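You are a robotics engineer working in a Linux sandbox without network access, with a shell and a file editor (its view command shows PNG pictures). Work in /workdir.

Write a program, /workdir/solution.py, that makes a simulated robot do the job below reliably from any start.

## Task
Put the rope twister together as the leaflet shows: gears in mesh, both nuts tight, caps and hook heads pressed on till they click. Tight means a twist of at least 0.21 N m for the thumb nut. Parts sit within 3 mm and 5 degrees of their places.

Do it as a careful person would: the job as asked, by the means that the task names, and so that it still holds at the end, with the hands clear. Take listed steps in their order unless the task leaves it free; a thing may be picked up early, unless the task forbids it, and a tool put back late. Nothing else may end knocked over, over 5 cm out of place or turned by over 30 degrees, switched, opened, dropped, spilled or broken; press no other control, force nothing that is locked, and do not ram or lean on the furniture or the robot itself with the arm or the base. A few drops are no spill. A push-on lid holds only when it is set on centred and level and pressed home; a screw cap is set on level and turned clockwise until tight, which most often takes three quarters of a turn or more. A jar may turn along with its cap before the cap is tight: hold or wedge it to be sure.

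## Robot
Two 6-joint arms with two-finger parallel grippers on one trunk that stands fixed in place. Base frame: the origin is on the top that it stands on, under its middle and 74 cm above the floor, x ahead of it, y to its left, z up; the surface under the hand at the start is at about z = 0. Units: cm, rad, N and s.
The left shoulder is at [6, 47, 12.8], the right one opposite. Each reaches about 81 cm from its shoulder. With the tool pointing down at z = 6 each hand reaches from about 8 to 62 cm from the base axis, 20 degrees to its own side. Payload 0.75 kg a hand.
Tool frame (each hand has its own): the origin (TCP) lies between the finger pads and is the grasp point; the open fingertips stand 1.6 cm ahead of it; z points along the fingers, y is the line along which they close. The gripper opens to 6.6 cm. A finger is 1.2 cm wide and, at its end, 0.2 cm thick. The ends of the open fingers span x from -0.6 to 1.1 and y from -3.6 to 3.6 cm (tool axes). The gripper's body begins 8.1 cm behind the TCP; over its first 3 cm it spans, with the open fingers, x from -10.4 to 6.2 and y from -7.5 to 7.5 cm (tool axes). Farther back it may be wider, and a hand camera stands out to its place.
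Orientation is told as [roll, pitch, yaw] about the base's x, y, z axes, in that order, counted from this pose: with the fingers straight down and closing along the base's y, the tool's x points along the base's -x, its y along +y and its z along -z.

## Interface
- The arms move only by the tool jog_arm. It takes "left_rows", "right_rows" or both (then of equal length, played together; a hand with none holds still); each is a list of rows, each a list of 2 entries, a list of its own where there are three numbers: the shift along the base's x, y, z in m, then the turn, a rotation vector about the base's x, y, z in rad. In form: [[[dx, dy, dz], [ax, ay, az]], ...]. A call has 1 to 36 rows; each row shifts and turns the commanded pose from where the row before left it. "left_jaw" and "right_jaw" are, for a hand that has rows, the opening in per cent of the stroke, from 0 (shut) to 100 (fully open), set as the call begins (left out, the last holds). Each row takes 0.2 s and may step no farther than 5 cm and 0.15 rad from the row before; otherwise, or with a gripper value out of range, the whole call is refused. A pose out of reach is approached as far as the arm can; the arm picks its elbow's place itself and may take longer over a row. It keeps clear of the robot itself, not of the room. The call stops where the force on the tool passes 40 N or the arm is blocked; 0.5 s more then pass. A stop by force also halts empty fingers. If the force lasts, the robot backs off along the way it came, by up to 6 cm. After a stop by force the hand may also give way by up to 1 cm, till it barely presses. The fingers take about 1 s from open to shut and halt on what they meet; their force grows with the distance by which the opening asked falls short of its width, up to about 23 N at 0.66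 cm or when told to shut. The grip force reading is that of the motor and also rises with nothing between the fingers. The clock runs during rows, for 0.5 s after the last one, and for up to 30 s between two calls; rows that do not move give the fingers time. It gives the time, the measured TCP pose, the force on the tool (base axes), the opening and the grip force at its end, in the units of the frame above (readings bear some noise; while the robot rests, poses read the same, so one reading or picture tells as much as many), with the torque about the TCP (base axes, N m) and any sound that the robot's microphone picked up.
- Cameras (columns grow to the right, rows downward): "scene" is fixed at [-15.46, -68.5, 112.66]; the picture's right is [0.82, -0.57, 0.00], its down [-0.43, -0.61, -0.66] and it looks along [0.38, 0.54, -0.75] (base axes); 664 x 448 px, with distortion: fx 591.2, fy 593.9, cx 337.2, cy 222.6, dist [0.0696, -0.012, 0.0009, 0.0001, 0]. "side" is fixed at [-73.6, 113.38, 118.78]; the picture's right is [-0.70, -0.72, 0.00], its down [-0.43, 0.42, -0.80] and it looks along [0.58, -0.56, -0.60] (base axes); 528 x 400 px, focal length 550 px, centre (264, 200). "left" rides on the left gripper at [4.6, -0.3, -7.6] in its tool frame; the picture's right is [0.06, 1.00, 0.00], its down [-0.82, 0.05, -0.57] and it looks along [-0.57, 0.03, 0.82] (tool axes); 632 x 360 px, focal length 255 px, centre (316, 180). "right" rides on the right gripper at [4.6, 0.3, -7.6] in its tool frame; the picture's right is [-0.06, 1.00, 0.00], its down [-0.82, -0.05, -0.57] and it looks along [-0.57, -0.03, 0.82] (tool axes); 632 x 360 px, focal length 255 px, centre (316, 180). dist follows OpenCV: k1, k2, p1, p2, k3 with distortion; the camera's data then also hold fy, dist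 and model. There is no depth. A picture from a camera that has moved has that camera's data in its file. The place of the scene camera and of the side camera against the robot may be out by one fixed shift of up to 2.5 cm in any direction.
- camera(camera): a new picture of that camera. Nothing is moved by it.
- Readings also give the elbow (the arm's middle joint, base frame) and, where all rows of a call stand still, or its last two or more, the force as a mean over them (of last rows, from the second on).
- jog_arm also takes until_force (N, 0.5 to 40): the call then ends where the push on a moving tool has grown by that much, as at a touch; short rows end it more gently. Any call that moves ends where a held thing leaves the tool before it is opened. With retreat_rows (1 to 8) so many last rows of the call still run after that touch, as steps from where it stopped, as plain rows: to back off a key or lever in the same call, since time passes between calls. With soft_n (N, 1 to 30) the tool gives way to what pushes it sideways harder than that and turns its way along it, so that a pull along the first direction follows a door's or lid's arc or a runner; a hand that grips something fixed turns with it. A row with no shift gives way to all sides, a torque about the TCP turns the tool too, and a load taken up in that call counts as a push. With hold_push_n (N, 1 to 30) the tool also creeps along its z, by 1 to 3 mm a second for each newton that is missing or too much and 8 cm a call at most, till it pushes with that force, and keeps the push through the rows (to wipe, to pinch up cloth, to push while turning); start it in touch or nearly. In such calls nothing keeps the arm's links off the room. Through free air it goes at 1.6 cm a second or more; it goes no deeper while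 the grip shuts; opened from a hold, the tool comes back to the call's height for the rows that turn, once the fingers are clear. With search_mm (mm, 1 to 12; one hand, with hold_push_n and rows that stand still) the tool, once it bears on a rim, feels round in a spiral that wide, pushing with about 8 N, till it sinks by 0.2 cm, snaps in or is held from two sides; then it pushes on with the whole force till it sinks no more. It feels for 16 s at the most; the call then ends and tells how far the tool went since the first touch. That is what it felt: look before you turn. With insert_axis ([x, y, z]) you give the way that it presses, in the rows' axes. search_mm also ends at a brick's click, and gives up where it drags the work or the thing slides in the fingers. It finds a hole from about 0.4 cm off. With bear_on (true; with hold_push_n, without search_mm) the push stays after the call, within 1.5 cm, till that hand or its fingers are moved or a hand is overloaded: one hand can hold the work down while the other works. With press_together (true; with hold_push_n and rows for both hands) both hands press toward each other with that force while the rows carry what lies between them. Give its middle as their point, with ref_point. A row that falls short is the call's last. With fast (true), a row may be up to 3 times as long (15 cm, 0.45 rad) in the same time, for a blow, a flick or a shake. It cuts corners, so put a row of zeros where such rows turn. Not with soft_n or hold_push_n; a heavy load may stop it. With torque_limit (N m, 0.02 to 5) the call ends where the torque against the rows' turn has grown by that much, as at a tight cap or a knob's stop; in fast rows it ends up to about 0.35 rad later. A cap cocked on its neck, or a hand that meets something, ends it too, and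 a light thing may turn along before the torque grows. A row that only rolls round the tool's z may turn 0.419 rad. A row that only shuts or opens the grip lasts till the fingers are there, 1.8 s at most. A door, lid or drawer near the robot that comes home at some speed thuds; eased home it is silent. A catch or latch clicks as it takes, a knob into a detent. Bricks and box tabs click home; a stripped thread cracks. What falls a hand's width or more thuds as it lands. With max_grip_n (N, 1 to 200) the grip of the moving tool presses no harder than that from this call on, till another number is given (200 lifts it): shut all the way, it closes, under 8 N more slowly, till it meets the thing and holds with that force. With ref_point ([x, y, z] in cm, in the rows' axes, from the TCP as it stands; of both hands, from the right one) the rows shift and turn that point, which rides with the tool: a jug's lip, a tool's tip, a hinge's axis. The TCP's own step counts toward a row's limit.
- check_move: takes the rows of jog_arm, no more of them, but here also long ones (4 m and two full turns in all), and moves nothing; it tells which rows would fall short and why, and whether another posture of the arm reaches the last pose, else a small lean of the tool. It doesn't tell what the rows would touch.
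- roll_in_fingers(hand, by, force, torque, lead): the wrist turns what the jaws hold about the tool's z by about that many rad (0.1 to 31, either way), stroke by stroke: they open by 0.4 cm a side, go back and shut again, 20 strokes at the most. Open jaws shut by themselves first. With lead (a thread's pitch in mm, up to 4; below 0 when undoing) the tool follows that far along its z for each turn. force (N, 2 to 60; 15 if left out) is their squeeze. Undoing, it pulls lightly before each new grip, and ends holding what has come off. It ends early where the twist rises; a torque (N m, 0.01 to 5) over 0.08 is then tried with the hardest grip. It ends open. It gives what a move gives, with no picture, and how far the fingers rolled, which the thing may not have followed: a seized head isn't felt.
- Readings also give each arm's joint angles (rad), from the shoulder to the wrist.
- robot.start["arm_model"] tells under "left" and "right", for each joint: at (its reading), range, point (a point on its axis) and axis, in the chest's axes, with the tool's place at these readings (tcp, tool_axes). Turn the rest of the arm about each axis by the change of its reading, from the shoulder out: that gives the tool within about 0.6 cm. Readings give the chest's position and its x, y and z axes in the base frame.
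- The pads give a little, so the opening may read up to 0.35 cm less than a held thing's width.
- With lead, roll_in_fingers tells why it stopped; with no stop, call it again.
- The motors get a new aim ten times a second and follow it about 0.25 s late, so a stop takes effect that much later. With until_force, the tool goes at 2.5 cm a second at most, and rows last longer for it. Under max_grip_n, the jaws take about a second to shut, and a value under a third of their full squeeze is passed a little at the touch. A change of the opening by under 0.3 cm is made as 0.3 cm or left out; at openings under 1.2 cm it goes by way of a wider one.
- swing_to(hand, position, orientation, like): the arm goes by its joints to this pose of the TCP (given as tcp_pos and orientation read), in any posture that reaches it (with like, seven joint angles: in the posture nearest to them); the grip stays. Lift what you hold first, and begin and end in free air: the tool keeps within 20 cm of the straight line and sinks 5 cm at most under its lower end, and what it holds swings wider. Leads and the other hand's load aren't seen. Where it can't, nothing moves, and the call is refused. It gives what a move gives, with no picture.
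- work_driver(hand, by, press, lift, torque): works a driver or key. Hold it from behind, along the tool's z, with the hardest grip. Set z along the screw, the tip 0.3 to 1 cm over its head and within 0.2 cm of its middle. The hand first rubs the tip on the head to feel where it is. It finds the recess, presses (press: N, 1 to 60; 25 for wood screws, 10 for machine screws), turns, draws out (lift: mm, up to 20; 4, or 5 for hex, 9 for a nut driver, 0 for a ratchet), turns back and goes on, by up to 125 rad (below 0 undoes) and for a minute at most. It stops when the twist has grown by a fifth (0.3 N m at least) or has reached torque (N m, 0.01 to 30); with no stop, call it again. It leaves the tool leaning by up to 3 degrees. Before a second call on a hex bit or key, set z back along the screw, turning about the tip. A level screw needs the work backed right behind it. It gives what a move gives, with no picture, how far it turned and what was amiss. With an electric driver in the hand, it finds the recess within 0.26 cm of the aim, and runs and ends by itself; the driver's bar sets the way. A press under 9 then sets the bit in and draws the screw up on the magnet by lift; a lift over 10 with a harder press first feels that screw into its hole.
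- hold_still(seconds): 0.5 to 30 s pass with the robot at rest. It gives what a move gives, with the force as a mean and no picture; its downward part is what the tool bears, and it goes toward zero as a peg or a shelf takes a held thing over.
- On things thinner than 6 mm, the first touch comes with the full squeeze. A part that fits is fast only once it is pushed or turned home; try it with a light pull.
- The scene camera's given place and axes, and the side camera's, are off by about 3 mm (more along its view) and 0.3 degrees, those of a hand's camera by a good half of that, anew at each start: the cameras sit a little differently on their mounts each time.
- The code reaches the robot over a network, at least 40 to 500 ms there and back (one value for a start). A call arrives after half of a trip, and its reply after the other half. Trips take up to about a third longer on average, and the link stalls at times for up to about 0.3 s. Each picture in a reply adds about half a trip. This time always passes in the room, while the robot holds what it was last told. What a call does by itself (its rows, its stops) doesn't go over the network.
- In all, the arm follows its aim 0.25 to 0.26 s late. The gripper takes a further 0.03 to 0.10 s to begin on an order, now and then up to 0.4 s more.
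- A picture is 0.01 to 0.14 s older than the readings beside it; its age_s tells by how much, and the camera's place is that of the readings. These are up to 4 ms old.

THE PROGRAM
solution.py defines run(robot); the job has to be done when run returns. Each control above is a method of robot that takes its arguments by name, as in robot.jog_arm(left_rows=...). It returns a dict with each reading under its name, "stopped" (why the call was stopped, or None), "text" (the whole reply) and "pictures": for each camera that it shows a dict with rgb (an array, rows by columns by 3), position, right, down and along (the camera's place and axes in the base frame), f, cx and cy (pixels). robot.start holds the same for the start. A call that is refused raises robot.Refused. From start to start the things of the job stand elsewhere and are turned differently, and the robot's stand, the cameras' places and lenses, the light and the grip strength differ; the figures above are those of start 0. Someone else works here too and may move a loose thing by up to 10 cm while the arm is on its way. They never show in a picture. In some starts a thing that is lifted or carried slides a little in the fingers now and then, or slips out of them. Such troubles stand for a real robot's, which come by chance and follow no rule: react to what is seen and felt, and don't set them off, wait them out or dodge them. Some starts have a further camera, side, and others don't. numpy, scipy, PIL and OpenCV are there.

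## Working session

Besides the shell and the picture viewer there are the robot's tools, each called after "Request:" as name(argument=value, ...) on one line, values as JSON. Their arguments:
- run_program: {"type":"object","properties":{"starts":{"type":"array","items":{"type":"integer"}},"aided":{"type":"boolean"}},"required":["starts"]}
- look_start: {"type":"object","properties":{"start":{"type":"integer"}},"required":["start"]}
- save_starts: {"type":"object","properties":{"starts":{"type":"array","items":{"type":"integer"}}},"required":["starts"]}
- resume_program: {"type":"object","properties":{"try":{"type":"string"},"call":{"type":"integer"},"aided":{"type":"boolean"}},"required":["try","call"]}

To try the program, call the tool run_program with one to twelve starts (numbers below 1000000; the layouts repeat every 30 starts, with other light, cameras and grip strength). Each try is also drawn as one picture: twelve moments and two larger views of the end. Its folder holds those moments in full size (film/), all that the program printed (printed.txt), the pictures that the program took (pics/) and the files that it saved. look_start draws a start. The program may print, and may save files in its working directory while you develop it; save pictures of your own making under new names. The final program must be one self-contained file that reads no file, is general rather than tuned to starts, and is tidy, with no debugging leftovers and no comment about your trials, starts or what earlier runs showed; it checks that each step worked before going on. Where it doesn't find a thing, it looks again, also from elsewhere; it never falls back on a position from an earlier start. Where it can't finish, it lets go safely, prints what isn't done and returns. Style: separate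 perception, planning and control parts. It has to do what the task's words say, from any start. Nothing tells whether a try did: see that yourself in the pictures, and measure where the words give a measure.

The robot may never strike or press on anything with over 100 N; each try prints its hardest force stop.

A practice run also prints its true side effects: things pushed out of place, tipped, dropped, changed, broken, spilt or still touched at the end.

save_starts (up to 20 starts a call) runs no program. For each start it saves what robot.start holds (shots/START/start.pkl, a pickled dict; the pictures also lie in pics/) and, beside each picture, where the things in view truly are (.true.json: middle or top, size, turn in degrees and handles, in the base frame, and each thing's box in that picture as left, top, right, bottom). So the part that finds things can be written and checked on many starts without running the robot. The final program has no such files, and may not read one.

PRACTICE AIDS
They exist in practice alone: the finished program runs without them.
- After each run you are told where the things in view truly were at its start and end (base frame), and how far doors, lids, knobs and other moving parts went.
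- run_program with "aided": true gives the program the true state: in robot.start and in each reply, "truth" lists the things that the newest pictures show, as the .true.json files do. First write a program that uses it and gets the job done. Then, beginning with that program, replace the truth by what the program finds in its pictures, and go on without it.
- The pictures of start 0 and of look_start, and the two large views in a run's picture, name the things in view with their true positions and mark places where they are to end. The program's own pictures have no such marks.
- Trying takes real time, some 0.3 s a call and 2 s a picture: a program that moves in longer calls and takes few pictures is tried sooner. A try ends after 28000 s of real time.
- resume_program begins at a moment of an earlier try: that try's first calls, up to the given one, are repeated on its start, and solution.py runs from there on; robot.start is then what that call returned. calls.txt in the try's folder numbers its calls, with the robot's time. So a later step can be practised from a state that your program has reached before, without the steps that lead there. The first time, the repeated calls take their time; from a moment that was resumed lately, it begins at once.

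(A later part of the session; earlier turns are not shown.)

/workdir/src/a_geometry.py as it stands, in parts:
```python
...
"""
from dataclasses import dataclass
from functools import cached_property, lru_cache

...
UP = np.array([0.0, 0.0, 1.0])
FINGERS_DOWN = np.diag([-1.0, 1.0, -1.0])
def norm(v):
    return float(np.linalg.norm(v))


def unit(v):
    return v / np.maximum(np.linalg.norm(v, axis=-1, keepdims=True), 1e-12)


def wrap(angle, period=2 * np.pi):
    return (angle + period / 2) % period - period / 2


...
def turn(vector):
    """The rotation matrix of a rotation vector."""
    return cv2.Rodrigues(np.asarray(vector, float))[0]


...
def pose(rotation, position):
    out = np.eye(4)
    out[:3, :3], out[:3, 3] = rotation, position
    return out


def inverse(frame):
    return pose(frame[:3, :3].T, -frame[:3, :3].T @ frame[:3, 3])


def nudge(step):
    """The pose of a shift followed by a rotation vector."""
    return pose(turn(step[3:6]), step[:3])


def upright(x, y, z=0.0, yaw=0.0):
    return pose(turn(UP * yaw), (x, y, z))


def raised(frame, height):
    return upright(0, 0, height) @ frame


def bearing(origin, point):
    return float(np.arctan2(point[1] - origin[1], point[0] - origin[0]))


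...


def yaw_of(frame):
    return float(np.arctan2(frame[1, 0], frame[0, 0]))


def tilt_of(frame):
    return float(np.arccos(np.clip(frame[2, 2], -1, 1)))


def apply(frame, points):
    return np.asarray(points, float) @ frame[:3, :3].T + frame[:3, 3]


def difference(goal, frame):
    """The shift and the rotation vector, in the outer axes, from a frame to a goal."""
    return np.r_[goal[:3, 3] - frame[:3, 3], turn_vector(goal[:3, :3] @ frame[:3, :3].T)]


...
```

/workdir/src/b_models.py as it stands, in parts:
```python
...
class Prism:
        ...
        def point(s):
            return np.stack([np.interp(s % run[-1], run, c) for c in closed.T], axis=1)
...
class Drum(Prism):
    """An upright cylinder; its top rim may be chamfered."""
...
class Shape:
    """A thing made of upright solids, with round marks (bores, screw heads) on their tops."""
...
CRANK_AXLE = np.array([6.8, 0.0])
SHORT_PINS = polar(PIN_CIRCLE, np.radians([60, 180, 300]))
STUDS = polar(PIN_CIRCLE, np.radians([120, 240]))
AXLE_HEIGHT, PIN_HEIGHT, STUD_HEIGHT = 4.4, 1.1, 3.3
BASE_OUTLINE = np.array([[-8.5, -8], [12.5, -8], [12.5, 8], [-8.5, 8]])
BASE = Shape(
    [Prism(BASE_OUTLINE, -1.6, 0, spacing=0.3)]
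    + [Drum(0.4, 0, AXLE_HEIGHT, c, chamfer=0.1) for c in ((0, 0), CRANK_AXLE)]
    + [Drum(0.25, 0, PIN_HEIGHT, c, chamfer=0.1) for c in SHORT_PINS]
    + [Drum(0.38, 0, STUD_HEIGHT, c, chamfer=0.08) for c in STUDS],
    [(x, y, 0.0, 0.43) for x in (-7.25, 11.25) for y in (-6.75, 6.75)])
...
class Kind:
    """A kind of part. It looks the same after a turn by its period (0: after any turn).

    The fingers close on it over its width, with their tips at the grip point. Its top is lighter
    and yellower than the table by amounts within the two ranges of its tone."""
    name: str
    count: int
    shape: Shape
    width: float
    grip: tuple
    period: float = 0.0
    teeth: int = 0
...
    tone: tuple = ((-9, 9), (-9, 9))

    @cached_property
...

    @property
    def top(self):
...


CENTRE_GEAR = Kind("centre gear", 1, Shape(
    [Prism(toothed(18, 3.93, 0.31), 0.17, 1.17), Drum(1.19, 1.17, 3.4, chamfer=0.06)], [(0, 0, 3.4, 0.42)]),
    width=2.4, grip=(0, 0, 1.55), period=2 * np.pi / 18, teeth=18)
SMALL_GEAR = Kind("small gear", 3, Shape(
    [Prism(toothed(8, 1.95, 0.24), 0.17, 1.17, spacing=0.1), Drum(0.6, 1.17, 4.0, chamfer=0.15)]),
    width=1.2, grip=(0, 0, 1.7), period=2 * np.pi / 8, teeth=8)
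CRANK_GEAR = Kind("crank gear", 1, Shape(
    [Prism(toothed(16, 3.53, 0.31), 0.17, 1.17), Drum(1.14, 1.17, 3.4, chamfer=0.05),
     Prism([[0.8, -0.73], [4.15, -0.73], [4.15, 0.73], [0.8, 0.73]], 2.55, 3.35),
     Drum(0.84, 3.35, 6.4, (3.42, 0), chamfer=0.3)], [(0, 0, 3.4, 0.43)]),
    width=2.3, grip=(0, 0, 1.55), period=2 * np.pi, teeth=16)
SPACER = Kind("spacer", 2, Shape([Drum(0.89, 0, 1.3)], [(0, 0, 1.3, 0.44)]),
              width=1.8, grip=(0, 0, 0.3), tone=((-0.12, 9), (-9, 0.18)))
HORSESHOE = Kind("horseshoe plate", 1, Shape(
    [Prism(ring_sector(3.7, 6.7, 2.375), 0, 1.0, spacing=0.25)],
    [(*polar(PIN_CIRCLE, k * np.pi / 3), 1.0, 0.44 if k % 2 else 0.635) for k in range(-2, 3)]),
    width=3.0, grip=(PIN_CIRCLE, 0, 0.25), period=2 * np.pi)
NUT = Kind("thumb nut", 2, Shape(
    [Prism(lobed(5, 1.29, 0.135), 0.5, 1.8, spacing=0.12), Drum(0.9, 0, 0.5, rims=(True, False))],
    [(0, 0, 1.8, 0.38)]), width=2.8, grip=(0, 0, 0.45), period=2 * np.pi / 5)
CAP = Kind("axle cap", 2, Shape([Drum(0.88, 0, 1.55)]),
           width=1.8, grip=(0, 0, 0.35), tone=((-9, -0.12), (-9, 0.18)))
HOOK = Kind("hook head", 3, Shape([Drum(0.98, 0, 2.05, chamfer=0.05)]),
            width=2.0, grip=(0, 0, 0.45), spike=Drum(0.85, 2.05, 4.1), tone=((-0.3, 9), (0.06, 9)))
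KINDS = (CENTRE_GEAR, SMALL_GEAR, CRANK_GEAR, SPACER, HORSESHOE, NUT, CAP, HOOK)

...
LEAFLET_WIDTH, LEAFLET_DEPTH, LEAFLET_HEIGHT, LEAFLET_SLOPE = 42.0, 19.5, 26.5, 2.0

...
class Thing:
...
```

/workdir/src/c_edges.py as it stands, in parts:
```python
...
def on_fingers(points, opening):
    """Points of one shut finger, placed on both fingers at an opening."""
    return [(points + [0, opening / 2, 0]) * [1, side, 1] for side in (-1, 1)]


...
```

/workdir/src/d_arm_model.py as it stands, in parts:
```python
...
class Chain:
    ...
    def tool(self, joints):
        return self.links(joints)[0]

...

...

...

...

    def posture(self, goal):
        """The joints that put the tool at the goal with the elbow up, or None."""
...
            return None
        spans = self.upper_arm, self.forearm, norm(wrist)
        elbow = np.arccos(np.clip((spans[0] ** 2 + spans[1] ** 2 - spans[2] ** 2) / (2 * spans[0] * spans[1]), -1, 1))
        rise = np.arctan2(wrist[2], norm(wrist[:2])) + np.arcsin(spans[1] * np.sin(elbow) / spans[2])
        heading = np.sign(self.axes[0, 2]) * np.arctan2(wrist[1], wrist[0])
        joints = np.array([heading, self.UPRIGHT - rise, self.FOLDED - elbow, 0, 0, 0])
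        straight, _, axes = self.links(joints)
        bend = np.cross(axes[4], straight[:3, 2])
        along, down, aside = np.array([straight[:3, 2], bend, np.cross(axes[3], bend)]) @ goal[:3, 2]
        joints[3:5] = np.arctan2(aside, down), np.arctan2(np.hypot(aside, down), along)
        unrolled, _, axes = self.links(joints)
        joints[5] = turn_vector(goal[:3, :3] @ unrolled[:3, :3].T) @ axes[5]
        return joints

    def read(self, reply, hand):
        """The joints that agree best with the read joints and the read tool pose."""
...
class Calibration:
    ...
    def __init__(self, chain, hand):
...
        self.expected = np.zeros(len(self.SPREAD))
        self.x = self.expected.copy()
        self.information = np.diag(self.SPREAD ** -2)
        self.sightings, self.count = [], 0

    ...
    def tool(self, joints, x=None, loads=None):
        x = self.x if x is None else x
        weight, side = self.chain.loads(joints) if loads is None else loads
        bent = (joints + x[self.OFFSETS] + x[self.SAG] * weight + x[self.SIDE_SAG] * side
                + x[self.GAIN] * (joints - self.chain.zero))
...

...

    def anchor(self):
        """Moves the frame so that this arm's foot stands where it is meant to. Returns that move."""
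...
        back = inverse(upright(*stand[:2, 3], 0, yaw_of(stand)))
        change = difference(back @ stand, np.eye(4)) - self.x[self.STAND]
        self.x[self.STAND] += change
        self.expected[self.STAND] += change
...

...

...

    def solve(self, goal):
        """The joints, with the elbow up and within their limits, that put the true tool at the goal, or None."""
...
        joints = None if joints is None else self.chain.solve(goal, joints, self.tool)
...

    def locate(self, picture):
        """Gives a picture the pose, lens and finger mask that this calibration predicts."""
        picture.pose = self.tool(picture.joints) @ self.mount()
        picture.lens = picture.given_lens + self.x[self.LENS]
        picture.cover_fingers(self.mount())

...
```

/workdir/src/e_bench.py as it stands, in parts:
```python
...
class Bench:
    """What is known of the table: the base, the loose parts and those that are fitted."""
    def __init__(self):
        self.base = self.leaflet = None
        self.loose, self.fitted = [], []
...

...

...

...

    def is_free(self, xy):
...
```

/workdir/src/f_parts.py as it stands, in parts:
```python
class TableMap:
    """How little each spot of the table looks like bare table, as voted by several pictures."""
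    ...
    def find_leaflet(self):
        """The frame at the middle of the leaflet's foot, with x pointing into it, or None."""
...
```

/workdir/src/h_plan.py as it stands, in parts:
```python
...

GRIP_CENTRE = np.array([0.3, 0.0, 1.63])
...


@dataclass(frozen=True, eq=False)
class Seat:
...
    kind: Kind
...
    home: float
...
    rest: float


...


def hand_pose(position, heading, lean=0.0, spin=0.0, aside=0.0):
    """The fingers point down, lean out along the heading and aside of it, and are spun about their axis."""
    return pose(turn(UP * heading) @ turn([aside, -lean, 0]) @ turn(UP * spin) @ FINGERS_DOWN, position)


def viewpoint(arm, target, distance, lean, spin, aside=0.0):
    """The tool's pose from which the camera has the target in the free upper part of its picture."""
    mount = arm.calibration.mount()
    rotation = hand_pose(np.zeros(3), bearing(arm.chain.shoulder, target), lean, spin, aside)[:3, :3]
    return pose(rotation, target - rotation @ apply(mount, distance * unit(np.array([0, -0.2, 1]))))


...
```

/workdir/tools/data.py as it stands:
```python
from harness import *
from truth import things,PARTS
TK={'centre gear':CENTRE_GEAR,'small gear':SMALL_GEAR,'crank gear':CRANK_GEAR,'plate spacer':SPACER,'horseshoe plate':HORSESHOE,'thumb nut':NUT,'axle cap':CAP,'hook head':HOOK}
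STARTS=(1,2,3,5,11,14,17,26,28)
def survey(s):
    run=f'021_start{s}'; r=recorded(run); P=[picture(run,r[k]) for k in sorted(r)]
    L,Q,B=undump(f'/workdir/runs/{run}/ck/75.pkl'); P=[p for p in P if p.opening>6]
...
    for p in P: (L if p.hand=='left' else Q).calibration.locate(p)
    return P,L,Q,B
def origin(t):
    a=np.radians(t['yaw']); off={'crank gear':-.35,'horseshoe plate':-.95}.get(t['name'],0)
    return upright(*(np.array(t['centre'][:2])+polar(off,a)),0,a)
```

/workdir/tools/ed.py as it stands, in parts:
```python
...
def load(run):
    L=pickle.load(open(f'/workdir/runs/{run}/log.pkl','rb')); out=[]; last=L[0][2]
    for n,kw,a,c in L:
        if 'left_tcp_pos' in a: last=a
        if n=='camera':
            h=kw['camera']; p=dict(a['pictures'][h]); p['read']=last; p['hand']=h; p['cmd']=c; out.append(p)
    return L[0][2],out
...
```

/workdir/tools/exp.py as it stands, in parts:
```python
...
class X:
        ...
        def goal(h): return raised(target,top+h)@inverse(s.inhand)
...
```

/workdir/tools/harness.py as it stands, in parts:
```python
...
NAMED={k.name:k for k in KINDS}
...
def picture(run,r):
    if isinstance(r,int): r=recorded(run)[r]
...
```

```bash
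cd /workdir
python3 - <<'E'
s=open('/workdir/src/h_plan.py').read()
head=s[:s.index('GRIP_CENTRE')]
open('/workdir/src/h_plan.py','w').write(head+'''GRIP_CENTRE = np.array([0.3, 0.0, 1.63])
HEADINGS = np.arange(24) * np.pi / 12
LEANS = (0.0, 0.2, -0.2, 0.35, -0.35, 0.5, 0.62, 0.75)
OPENING_MARGIN, RELEASE_MARGIN = 1.6, 0.7


@dataclass(frozen=True, eq=False)
class Seat:
    """A part's place on the base, with the heights of its foot over the base's top: when it is
    home, when it meets its pin, and when it has slid on as far as it goes without force."""
    kind: Kind
    place: np.ndarray
    home: float
    entry: float
    rest: float


CENTRE = np.zeros(2)
SEATS = (Seat(CENTRE_GEAR, CENTRE, 0.0, AXLE_HEIGHT, 0.0),
         *(Seat(SMALL_GEAR, pin, 0.0, PIN_HEIGHT, 0.0) for pin in SHORT_PINS),
         Seat(CRANK_GEAR, CRANK_AXLE, 0.0, AXLE_HEIGHT, 0.0),
         *(Seat(SPACER, stud, 0.0, STUD_HEIGHT, 0.0) for stud in STUDS),
         Seat(HORSESHOE, CENTRE, 1.3, SMALL_GEAR.top, 1.3),
         *(Seat(NUT, stud, 2.3, STUD_HEIGHT, 3.0) for stud in STUDS),
         *(Seat(CAP, axle, 3.5, AXLE_HEIGHT, 3.9) for axle in (CENTRE, CRANK_AXLE)),
         *(Seat(HOOK, pin, 2.75, SMALL_GEAR.top, 3.3) for pin in SHORT_PINS))


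def hand_pose(position, heading, lean=0.0, spin=0.0, aside=0.0):
    """The fingers point down, lean out along the heading and aside of it, and are spun about their axis."""
    return pose(turn(UP * heading) @ turn([aside, -lean, 0]) @ turn(UP * spin) @ FINGERS_DOWN, position)


def viewpoint(arm, target, distance, lean, spin, aside=0.0):
    """The tool's pose from which the camera has the target in the free upper part of its picture."""
    mount = arm.calibration.mount()
    rotation = hand_pose(np.zeros(3), bearing(arm.chain.shoulder, target), lean, spin, aside)[:3, :3]
    return pose(rotation, target - rotation @ apply(mount, distance * unit(np.array([0, -0.2, 1]))))


def hold_at(point, spin, lean=0.0, centre=GRIP_CENTRE):
    """The tool's pose, in a part's frame, that has its fingertips at a point of the part."""
    rotation = hand_pose(np.zeros(3), spin, lean)[:3, :3]
    return pose(rotation, point + UP * 0.5 * abs(np.sin(lean)) - rotation @ centre)


def hold_of(kind, spin, lean=0.0):
    """A nut is held on the axis of the wrist, so that the wrist can turn it."""
    return hold_at(kind.grip, spin, lean, GRIP_CENTRE * (kind is not NUT, 1, 1))


def spins_of(kind):
    """The headings of the hand, in a part's frame, at which the fingers can close on it."""
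    if kind is CRANK_GEAR:
        return np.array([0, -0.25, 0.25, np.pi, np.pi - 0.25, np.pi + 0.25])
    if kind is NUT:
        return np.pi / 2 + np.arange(10) * np.pi / 5
    return np.array([-np.pi / 2, np.pi / 2]) if kind is HORSESHOE else HEADINGS


@lru_cache(maxsize=None)
def hand_points(opening):
    """Points on the outside of the fingers and the gripper's body, in the tool's frame."""
    sections = np.array([[1.63, 0.2, -0.2, 1.0], [0.8, 0.55, -0.45, 1.05], [0, 0.95, -0.7, 1.15], [-1, 1.4, -1.1, 1.35],
                         [-2, 1.85, -1.5, 1.55], [-3.5, 2.45, -2.0, 1.85], [-4.7, 4.2, -2.9, 2.9]])
    finger = np.array([[x, y, z] for z, thickness, back, front in sections
                       for x in (back, (back + front) / 2, front) for y in (0.15 * thickness, thickness)])
    body = [[x, y, z] for z in (-8.1, -13) for x, reach in ((-10.4, 2.5), (-7, 2.5), (-3, 7.5), (0, 7.5), (3, 7.5))
            for y in (-reach, 0, reach)]
    return np.vstack([*on_fingers(finger, opening), body, [[6.2, y, -7.0] for y in (-1.5, 1.5)]])


class Room:
    """How far points are, sideways, from all that stands on the table and is about as high as they are."""

    LEVELS = np.r_[0.0, np.arange(0.5, 9, 0.5), 9, 10, 11.5, 13, 15, 17, 20, 24, 28]
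    HEADROOM = 0.3

    def __init__(self, bench, apart=None):
        heights = bench.ground.copy()
        things = [thing for thing in bench.loose + bench.fitted if thing is not apart]
        for shape, placed in [(BASE, bench.base)] + [(thing.kind.bulk, thing.pose) for thing in things]:
            for solid in shape.solids:
                corners = apply(placed, np.vstack([np.c_[solid.outline, np.full(len(solid.outline), z)]
                                                   for z in (solid.high, solid.low)]))
                cells = np.rint((corners[:, :2] - TableMap.CORNER) / TableMap.CELL * 16).astype(np.int32)[:, ::-1]
                outline = cells[:len(solid.outline)] if tilt_of(placed) < 0.2 else cv2.convexHull(cells.copy())
                mask = cv2.fillPoly(np.zeros(heights.shape, np.uint8), [np.ascontiguousarray(outline)], 1, shift=4)
                heights = np.maximum(heights, mask * corners[:, 2].max())
        taken = [(heights > level).astype(np.uint8) for level in self.LEVELS]
        self.fields = TableMap.CELL * np.array([cv2.distanceTransform(1 - mask, cv2.DIST_L2, 5)
                                                - cv2.distanceTransform(mask, cv2.DIST_L2, 5) for mask in taken])

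    def at(self, points):
        level = np.searchsorted(self.LEVELS, points[..., 2] - self.HEADROOM, side="right") - 1
        return self.fields[(np.maximum(level, 0), *TableMap.cells(points[..., :2]))]

    def around(self, tool, opening):
        """The least room that the hand has at a pose; its body also has to stay off the table."""
        points = apply(tool, hand_points(round(opening, 1)))
        return min(self.at(points).min(), points[-32:, 2].min() - 1.5)


def strain(arm, tool, room, opening, roll=0.0):
    """How awkward a pose is for an arm that wants its wrist near a roll; infinite if it is impossible."""
    joints = arm.calibration.rough_solve(tool)
    stretch = arm.calibration.stretch(raised(tool, 6))
    space = -1 if joints is None or stretch > 0.985 else room.around(tool, opening)
    if space < 0.1:
        return np.inf
    return 2.5 * max(1.3 - space, 0) ** 2 + 8 * max(stretch - 0.93, 0) + 0.06 * abs(joints[5] - roll)


@dataclass(eq=False)
class Grasp:
    """A way to pick a part up. With a spot, the part is only brought there, to be picked up again."""
    thing: Thing
    arm: "Arm"
    hold: np.ndarray
    cost: float
    spot: np.ndarray = None


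def grasps(thing, arm, room, leans):
    kind, found = thing.kind, []
    for lean in leans:
        for spin in spins_of(kind):
            hold = hold_of(kind, spin, lean)
            cost = strain(arm, thing.pose @ hold, room, kind.width + OPENING_MARGIN) + abs(lean) + 0.3 * (lean < 0)
            found.append(Grasp(thing, arm, hold, cost + 2.0 * (kind is CRANK_GEAR and np.cos(spin) < 0)))
    return sorted((grasp for grasp in found if np.isfinite(grasp.cost)), key=lambda grasp: grasp.cost)


def plan_spot(kind, arm, hold, start, fitter, bench, room):
    """The cost and the pose of a free place where an arm can set a part down for the fitting arm."""
    xy = TableMap.XY[::4, ::4].reshape(-1, 2)
    space = room.at(np.c_[xy, np.zeros(len(xy))]) - kind.shape.radius
    away = np.linalg.norm(xy - fitter.chain.shoulder[:2], axis=1)
    own = np.linalg.norm(xy - arm.chain.shoulder[:2], axis=1) - arm.chain.hand_length * np.sin(tilt_of(-hold))
    costs = (0.3 * np.maximum(3.5 - space, 0) ** 2 + 0.015 * np.linalg.norm(xy - start, axis=1)
             + 0.015 * np.linalg.norm(xy - bench.base[:2, 3], axis=1) + 0.1 * np.maximum(np.maximum(away, own) - 50, 0))
    costs[(space < 1.4) | (away > 54.5) | (own > 55) | (away < 22) | ~bench.bare[TableMap.cells(xy)]] = np.inf
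    for i in np.argsort(costs)[:40]:
        yaws = bearing(arm.chain.shoulder, xy[i]) - heading_of(hold) + HEADINGS
        places = [upright(*xy[i], 0, yaw) for yaw in yaws] * np.isfinite(costs[i]).item()
        strains = [strain(arm, place @ hold, room, kind.width + OPENING_MARGIN) for place in places]
        for j in np.argsort(strains)[:4]:
            onward = grasps(Thing(kind, places[j]), fitter, room, (0.0,)) if strains[j] < 1.5 else []
            if onward and onward[0].cost < 1.5:
                return costs[i] + strains[j] + onward[0].cost, places[j]
    return np.inf, None


def plan_grasp(seat, thing, fitter, helper, bench, shunned=()):
    """The best way to get a part to its seat, or None. Shunned are the hand's poses that did not work."""
    room = Room(bench, thing)

    def fresh(options):
        return [option for option in options if not any(
            norm(difference(thing.pose @ option.hold, tool) * (1, 1, 1, 4, 4, 2)) < 1 for tool in shunned)]
    direct = next((option for option in fresh(grasps(thing, fitter, room, (0.0,)))
                   if plan_seating(seat, option.hold, fitter, bench, room) is not None), None)
    if direct and direct.cost < 1.2:
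        return direct
    best = direct
    for arm in (helper, fitter):
        options = fresh(grasps(thing, arm, room, LEANS))
        for option in {round(tilt_of(option.hold), 2): option for option in options[::-1]}.values():
            if best is None or option.cost + 1 < best.cost:
                cost, spot = plan_spot(thing.kind, arm, option.hold, thing.xy, fitter, bench, room)
                if spot is not None and (best is None or option.cost + cost + 1 < best.cost):
                    best = Grasp(thing, arm, option.hold, option.cost + cost + 1, spot)
    return best


def seat_yaws(seat, bench):
    """The yaws at which a part may go onto its seat: in mesh, and with the crank out of the way."""
    kind, along = seat.kind, yaw_of(bench.base)
    if kind is HORSESHOE:
        return [along + np.pi]
    if not kind.teeth or kind is CENTRE_GEAR:
        return HEADINGS
    centre_gear = bench.fitted_one(CENTRE_GEAR)
    towards = bearing(centre_gear.xy, apply(bench.base, [*seat.place, 0]))
    rolled = CENTRE_GEAR.teeth / kind.teeth * (yaw_of(centre_gear.pose) - towards)
    yaws = towards + np.pi - rolled + (np.arange(kind.teeth) + 0.5) * 2 * np.pi / kind.teeth
    return yaws[np.abs(wrap(yaws - along)) < 0.45] if kind is CRANK_GEAR else yaws


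def plan_seating(seat, hold, arm, bench, room):
    """The pose on its seat for a part that is held in this way, or None."""
    centre = apply(bench.base, [*seat.place, seat.home])
    targets = [upright(*centre, yaw) for yaw in seat_yaws(seat, bench)]
    roll = 2.5 if seat.kind is NUT else 0.0
    strains = [strain(arm, target @ hold, room, seat.kind.width + RELEASE_MARGIN, roll) for target in targets]
    return targets[np.argmin(strains)] if np.isfinite(min(strains)) else None
''')
s=open('/workdir/src/a_geometry.py').read()
s=s.replace('''def yaw_of(frame):''','''def raised(frame, height):
    return upright(0, 0, height) @ frame


def bearing(origin, point):
    return float(np.arctan2(point[1] - origin[1], point[0] - origin[0]))


def heading_of(tool):
    """Where a hand heads: the way from its camera's side across its fingers."""
    return float(np.arctan2(-tool[0, 1], tool[1, 1]))


def yaw_of(frame):''')
open('/workdir/src/a_geometry.py','w').write(s)
s=open('/workdir/src/b_models.py').read()
s=s.replace('''    height: float = 0.0
''','''    spike: Drum = None
''').replace('''    @property
    def top(self):
        return self.height or self.shape.height
''','''    @cached_property
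    def bulk(self):
        """The shape with what stands out of it but is too thin to fit."""
        return Shape(self.shape.solids + [self.spike] * bool(self.spike))

    @property
    def top(self):
        return self.bulk.height
''').replace('height=4.1,','spike=Drum(0.85, 2.05, 4.1),')
open('/workdir/src/b_models.py','w').write(s)
s=open('/workdir/src/a_geometry.py').read()
s=s.replace('import lru_cache','import cached_property, lru_cache').replace('dataclass, field','dataclass')
open('/workdir/src/a_geometry.py','w').write(s)

s=open('/workdir/src/d_arm_model.py').read()
a=s.index('        foot = upright(*self.chain.shoulder[:2])\n        return foot @ nudge'); b=s.index('    def locate(self')
s=s[:a]+'''        return self.stand(x) @ self.chain.tool(bent)

    def stand(self, x=None):
        """The move from where the arm is meant to stand to where it does."""
        return self.foot @ nudge((self.x if x is None else x)[self.STAND]) @ inverse(self.foot)

    def anchor(self):
        """Moves the frame so that this arm's foot stands where it is meant to. Returns that move."""
        stand = nudge(self.x[self.STAND])
        back = inverse(upright(*stand[:2, 3], 0, yaw_of(stand)))
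        change = difference(back @ stand, np.eye(4)) - self.x[self.STAND]
        self.x[self.STAND] += change
        self.expected[self.STAND] += change
        return self.foot @ back @ inverse(self.foot)

    def stretch(self, goal):
        return self.chain.stretch(inverse(self.stand()) @ goal)

    def rough_solve(self, goal):
        """About the joints that put the true tool at the goal, or None if they are near their limits."""
        joints = self.chain.posture(inverse(self.stand()) @ goal)
        return None if joints is None else self.chain.allowed(joints - self.x[self.OFFSETS], 0.2)

    def solve(self, goal):
        """The joints, with the elbow up and within their limits, that put the true tool at the goal, or None."""
        joints = self.chain.posture(inverse(self.stand()) @ goal)
        joints = None if joints is None else self.chain.solve(goal, joints, self.tool)
        return None if joints is None else self.chain.allowed(joints, 0.04)

'''+s[b:]
s=s.replace('''        self.chain, self.hand = chain, hand
        self.expected''','''        self.chain, self.hand, self.foot = chain, hand, upright(*chain.shoulder[:2])
        self.expected''')
s=s.replace('''    def posture(self, goal):
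        """The joints that put the tool at the goal with the elbow up, or None."""
        wrist = goal[:3, 3] - self.hand_length * goal[:3, 2] - self.shoulder
        if norm(wrist) > self.upper_arm + self.forearm - 0.6:
            return None
''','''    def allowed(self, joints, margin):
        inside = (joints > self.limits[:, 0] + margin) & (joints < self.limits[:, 1] - margin)
        return joints if inside.all() else None

    def wrist(self, goal):
        return goal[:3, 3] - self.hand_length * goal[:3, 2] - self.shoulder

    def stretch(self, goal):
        """The share of its full length to which the arm has to stretch for a goal."""
        return norm(self.wrist(goal)) / (self.upper_arm + self.forearm)

    def posture(self, goal):
        """The joints that put the tool at the goal with the elbow up, or None."""
        wrist = self.wrist(goal)
        if self.stretch(goal) > 0.992:
            return None
''')
open('/workdir/src/d_arm_model.py','w').write(s)

s=open('/workdir/src/e_bench.py').read()
s=s.replace('''        self.base = self.leaflet = None
        self.loose, self.fitted = [], []
''','''        self.base = self.leaflet = None
        self.loose, self.fitted = [], []
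        self.ground, self.bare = np.zeros(TableMap.SIZE), np.zeros(TableMap.SIZE, bool)

    def fitted_one(self, kind):
        return next(thing for thing in self.fitted if thing.kind is kind)

    def missing(self):
        """How many parts of each kind are neither fitted nor known to lie on the table."""
        known = [thing.kind for thing in self.loose + self.fitted]
        return {kind: kind.count - known.count(kind) for kind in KINDS}

    def map_ground(self, table, feet):
        """Notes the heights of all that is no part: the robot, the leaflet and whatever else lies about."""
        def within(centre, radius):
            return np.linalg.norm(TableMap.XY - centre, axis=-1) < radius
        parts = np.any([within(thing.xy, thing.kind.shape.radius + 1.8) for thing in self.loose] + [
            TableMap.inside(self.base, BASE_OUTLINE[0] - 1.8, BASE_OUTLINE[2] + 1.8)], axis=0)
        clutter = cv2.morphologyEx(((table.odd > 0.7) & ~parts).astype(np.uint8), cv2.MORPH_OPEN, np.ones((5, 5)))
        layers = [2.5 * clutter] + [height * within(np.mean(feet, axis=0) - TRUNK_SETBACK, radius)
                                    for radius, height in TRUNK]
        layers += [height * within(foot, radius) for foot in feet for radius, height in ARM_FOOT]
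        if self.leaflet is not None:
            depth = (TableMap.XY - self.leaflet[:2, 3]) @ self.leaflet[:2, 0]
            under = TableMap.inside(self.leaflet, (0, -LEAFLET_WIDTH / 2), (LEAFLET_DEPTH, LEAFLET_WIDTH / 2))
            layers.append(under * np.minimum(1 + LEAFLET_SLOPE * depth, LEAFLET_HEIGHT))
        self.ground = np.max(layers, axis=0)
        self.bare = (table.seen > 0.3) & (self.ground == 0)
''')
open('/workdir/src/e_bench.py','w').write(s)
s=open('/workdir/src/b_models.py').read()
s=s.replace('''LEAFLET_WIDTH, LEAFLET_DEPTH''','''TRUNK, TRUNK_SETBACK = ((5.3, 10.0), (3.2, 99.0)), np.array([6.0, 0.0])
ARM_FOOT = ((10.6, 1.5), (6.8, 17.0))
LEAFLET_WIDTH, LEAFLET_DEPTH''')
open('/workdir/src/b_models.py','w').write(s)
E
cd tools; cat > plan0.py <<'E'
from data import *
class Fake:
    def __init__(s,n): s.start=pickle.load(open(f'/workdir/shots/{n}/start.pkl','rb'))
# planner over the surveyed starts
found=pickle.load(open('/workdir/tmp/found.pkl','rb'))
for s in (STARTS if len(sys.argv)<2 else map(int,sys.argv[1:])):
    P,L,Q,B0=survey(s); B=Bench(); B.base=B0.base
    for A in (L,Q): A.calibration.foot=upright(*A.chain.shoulder[:2])
    M=TableMap(P,B.base); B.leaflet=M.find_leaflet(); B.loose=[Thing(NAMED[n],T) for n,T in found[s]]
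    B.map_ground(M,[apply(A.calibration.stand(),A.chain.shoulder)[:2] for A in (L,Q)]); out=[]; t0=time.time()
    for seat in SEATS:
        for hop in range(3):
            th=min([t for t in B.loose if t.kind is seat.kind],key=lambda t:norm(t.xy-L.chain.shoulder[:2]))
            g=plan_grasp(seat,th,L,Q,B)
            if g is None: out.append('NONE %s %s'%(th.kind.name,th.xy.round())); break
            if g.spot is None:
                if g.cost>.6: out.append('%s:%.1f'%(th.kind.name[:3],g.cost))
                break
            out.append('%s %s%.2f %s>%s %.1f'%(th.kind.name[:3],g.arm.hand[0],tilt_of(-g.hold),th.xy.round().astype(int),g.spot[:2,3].round().astype(int),g.cost)); th.pose=g.spot
        B.loose.remove(th); T=plan_seating(seat,g.hold if g else hold_of(seat.kind,spins_of(seat.kind)[0]),L,B,Room(B))
        B.fitted.append(Thing(seat.kind,T))
    print(s,'%.0fs'%(time.time()-t0),' | '.join(out))
E
sed -i 's/^    for p in P: (L if/    for A in (L,Q): A.calibration.foot=upright(*A.chain.shoulder[:2])\n    for p in P: (L if/' data.py; python3 plan0.py 2>&1 | sed -E 's/ +/ /g'
```

```text
Traceback (most recent call last):
 File "/workdir/tools/plan0.py", line 14, in <module>
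 g=plan_grasp(seat,th,L,Q,B)
 File "/workdir/src/h_plan.py", line 162, in plan_grasp
 room = Room(bench, thing)
 File "/workdir/src/h_plan.py", line 90, in __init__
 corners = apply(placed, np.vstack([np.c_[solid.outline, np.full(len(solid.outline), z)]
 File "/workdir/src/a_geometry.py", line 87, in apply
 return np.asarray(points, float) @ frame[:3, :3].T + frame[:3, 3]
 ~~~~~^^^^^^^^
TypeError: 'NoneType' object is not subscriptable
```

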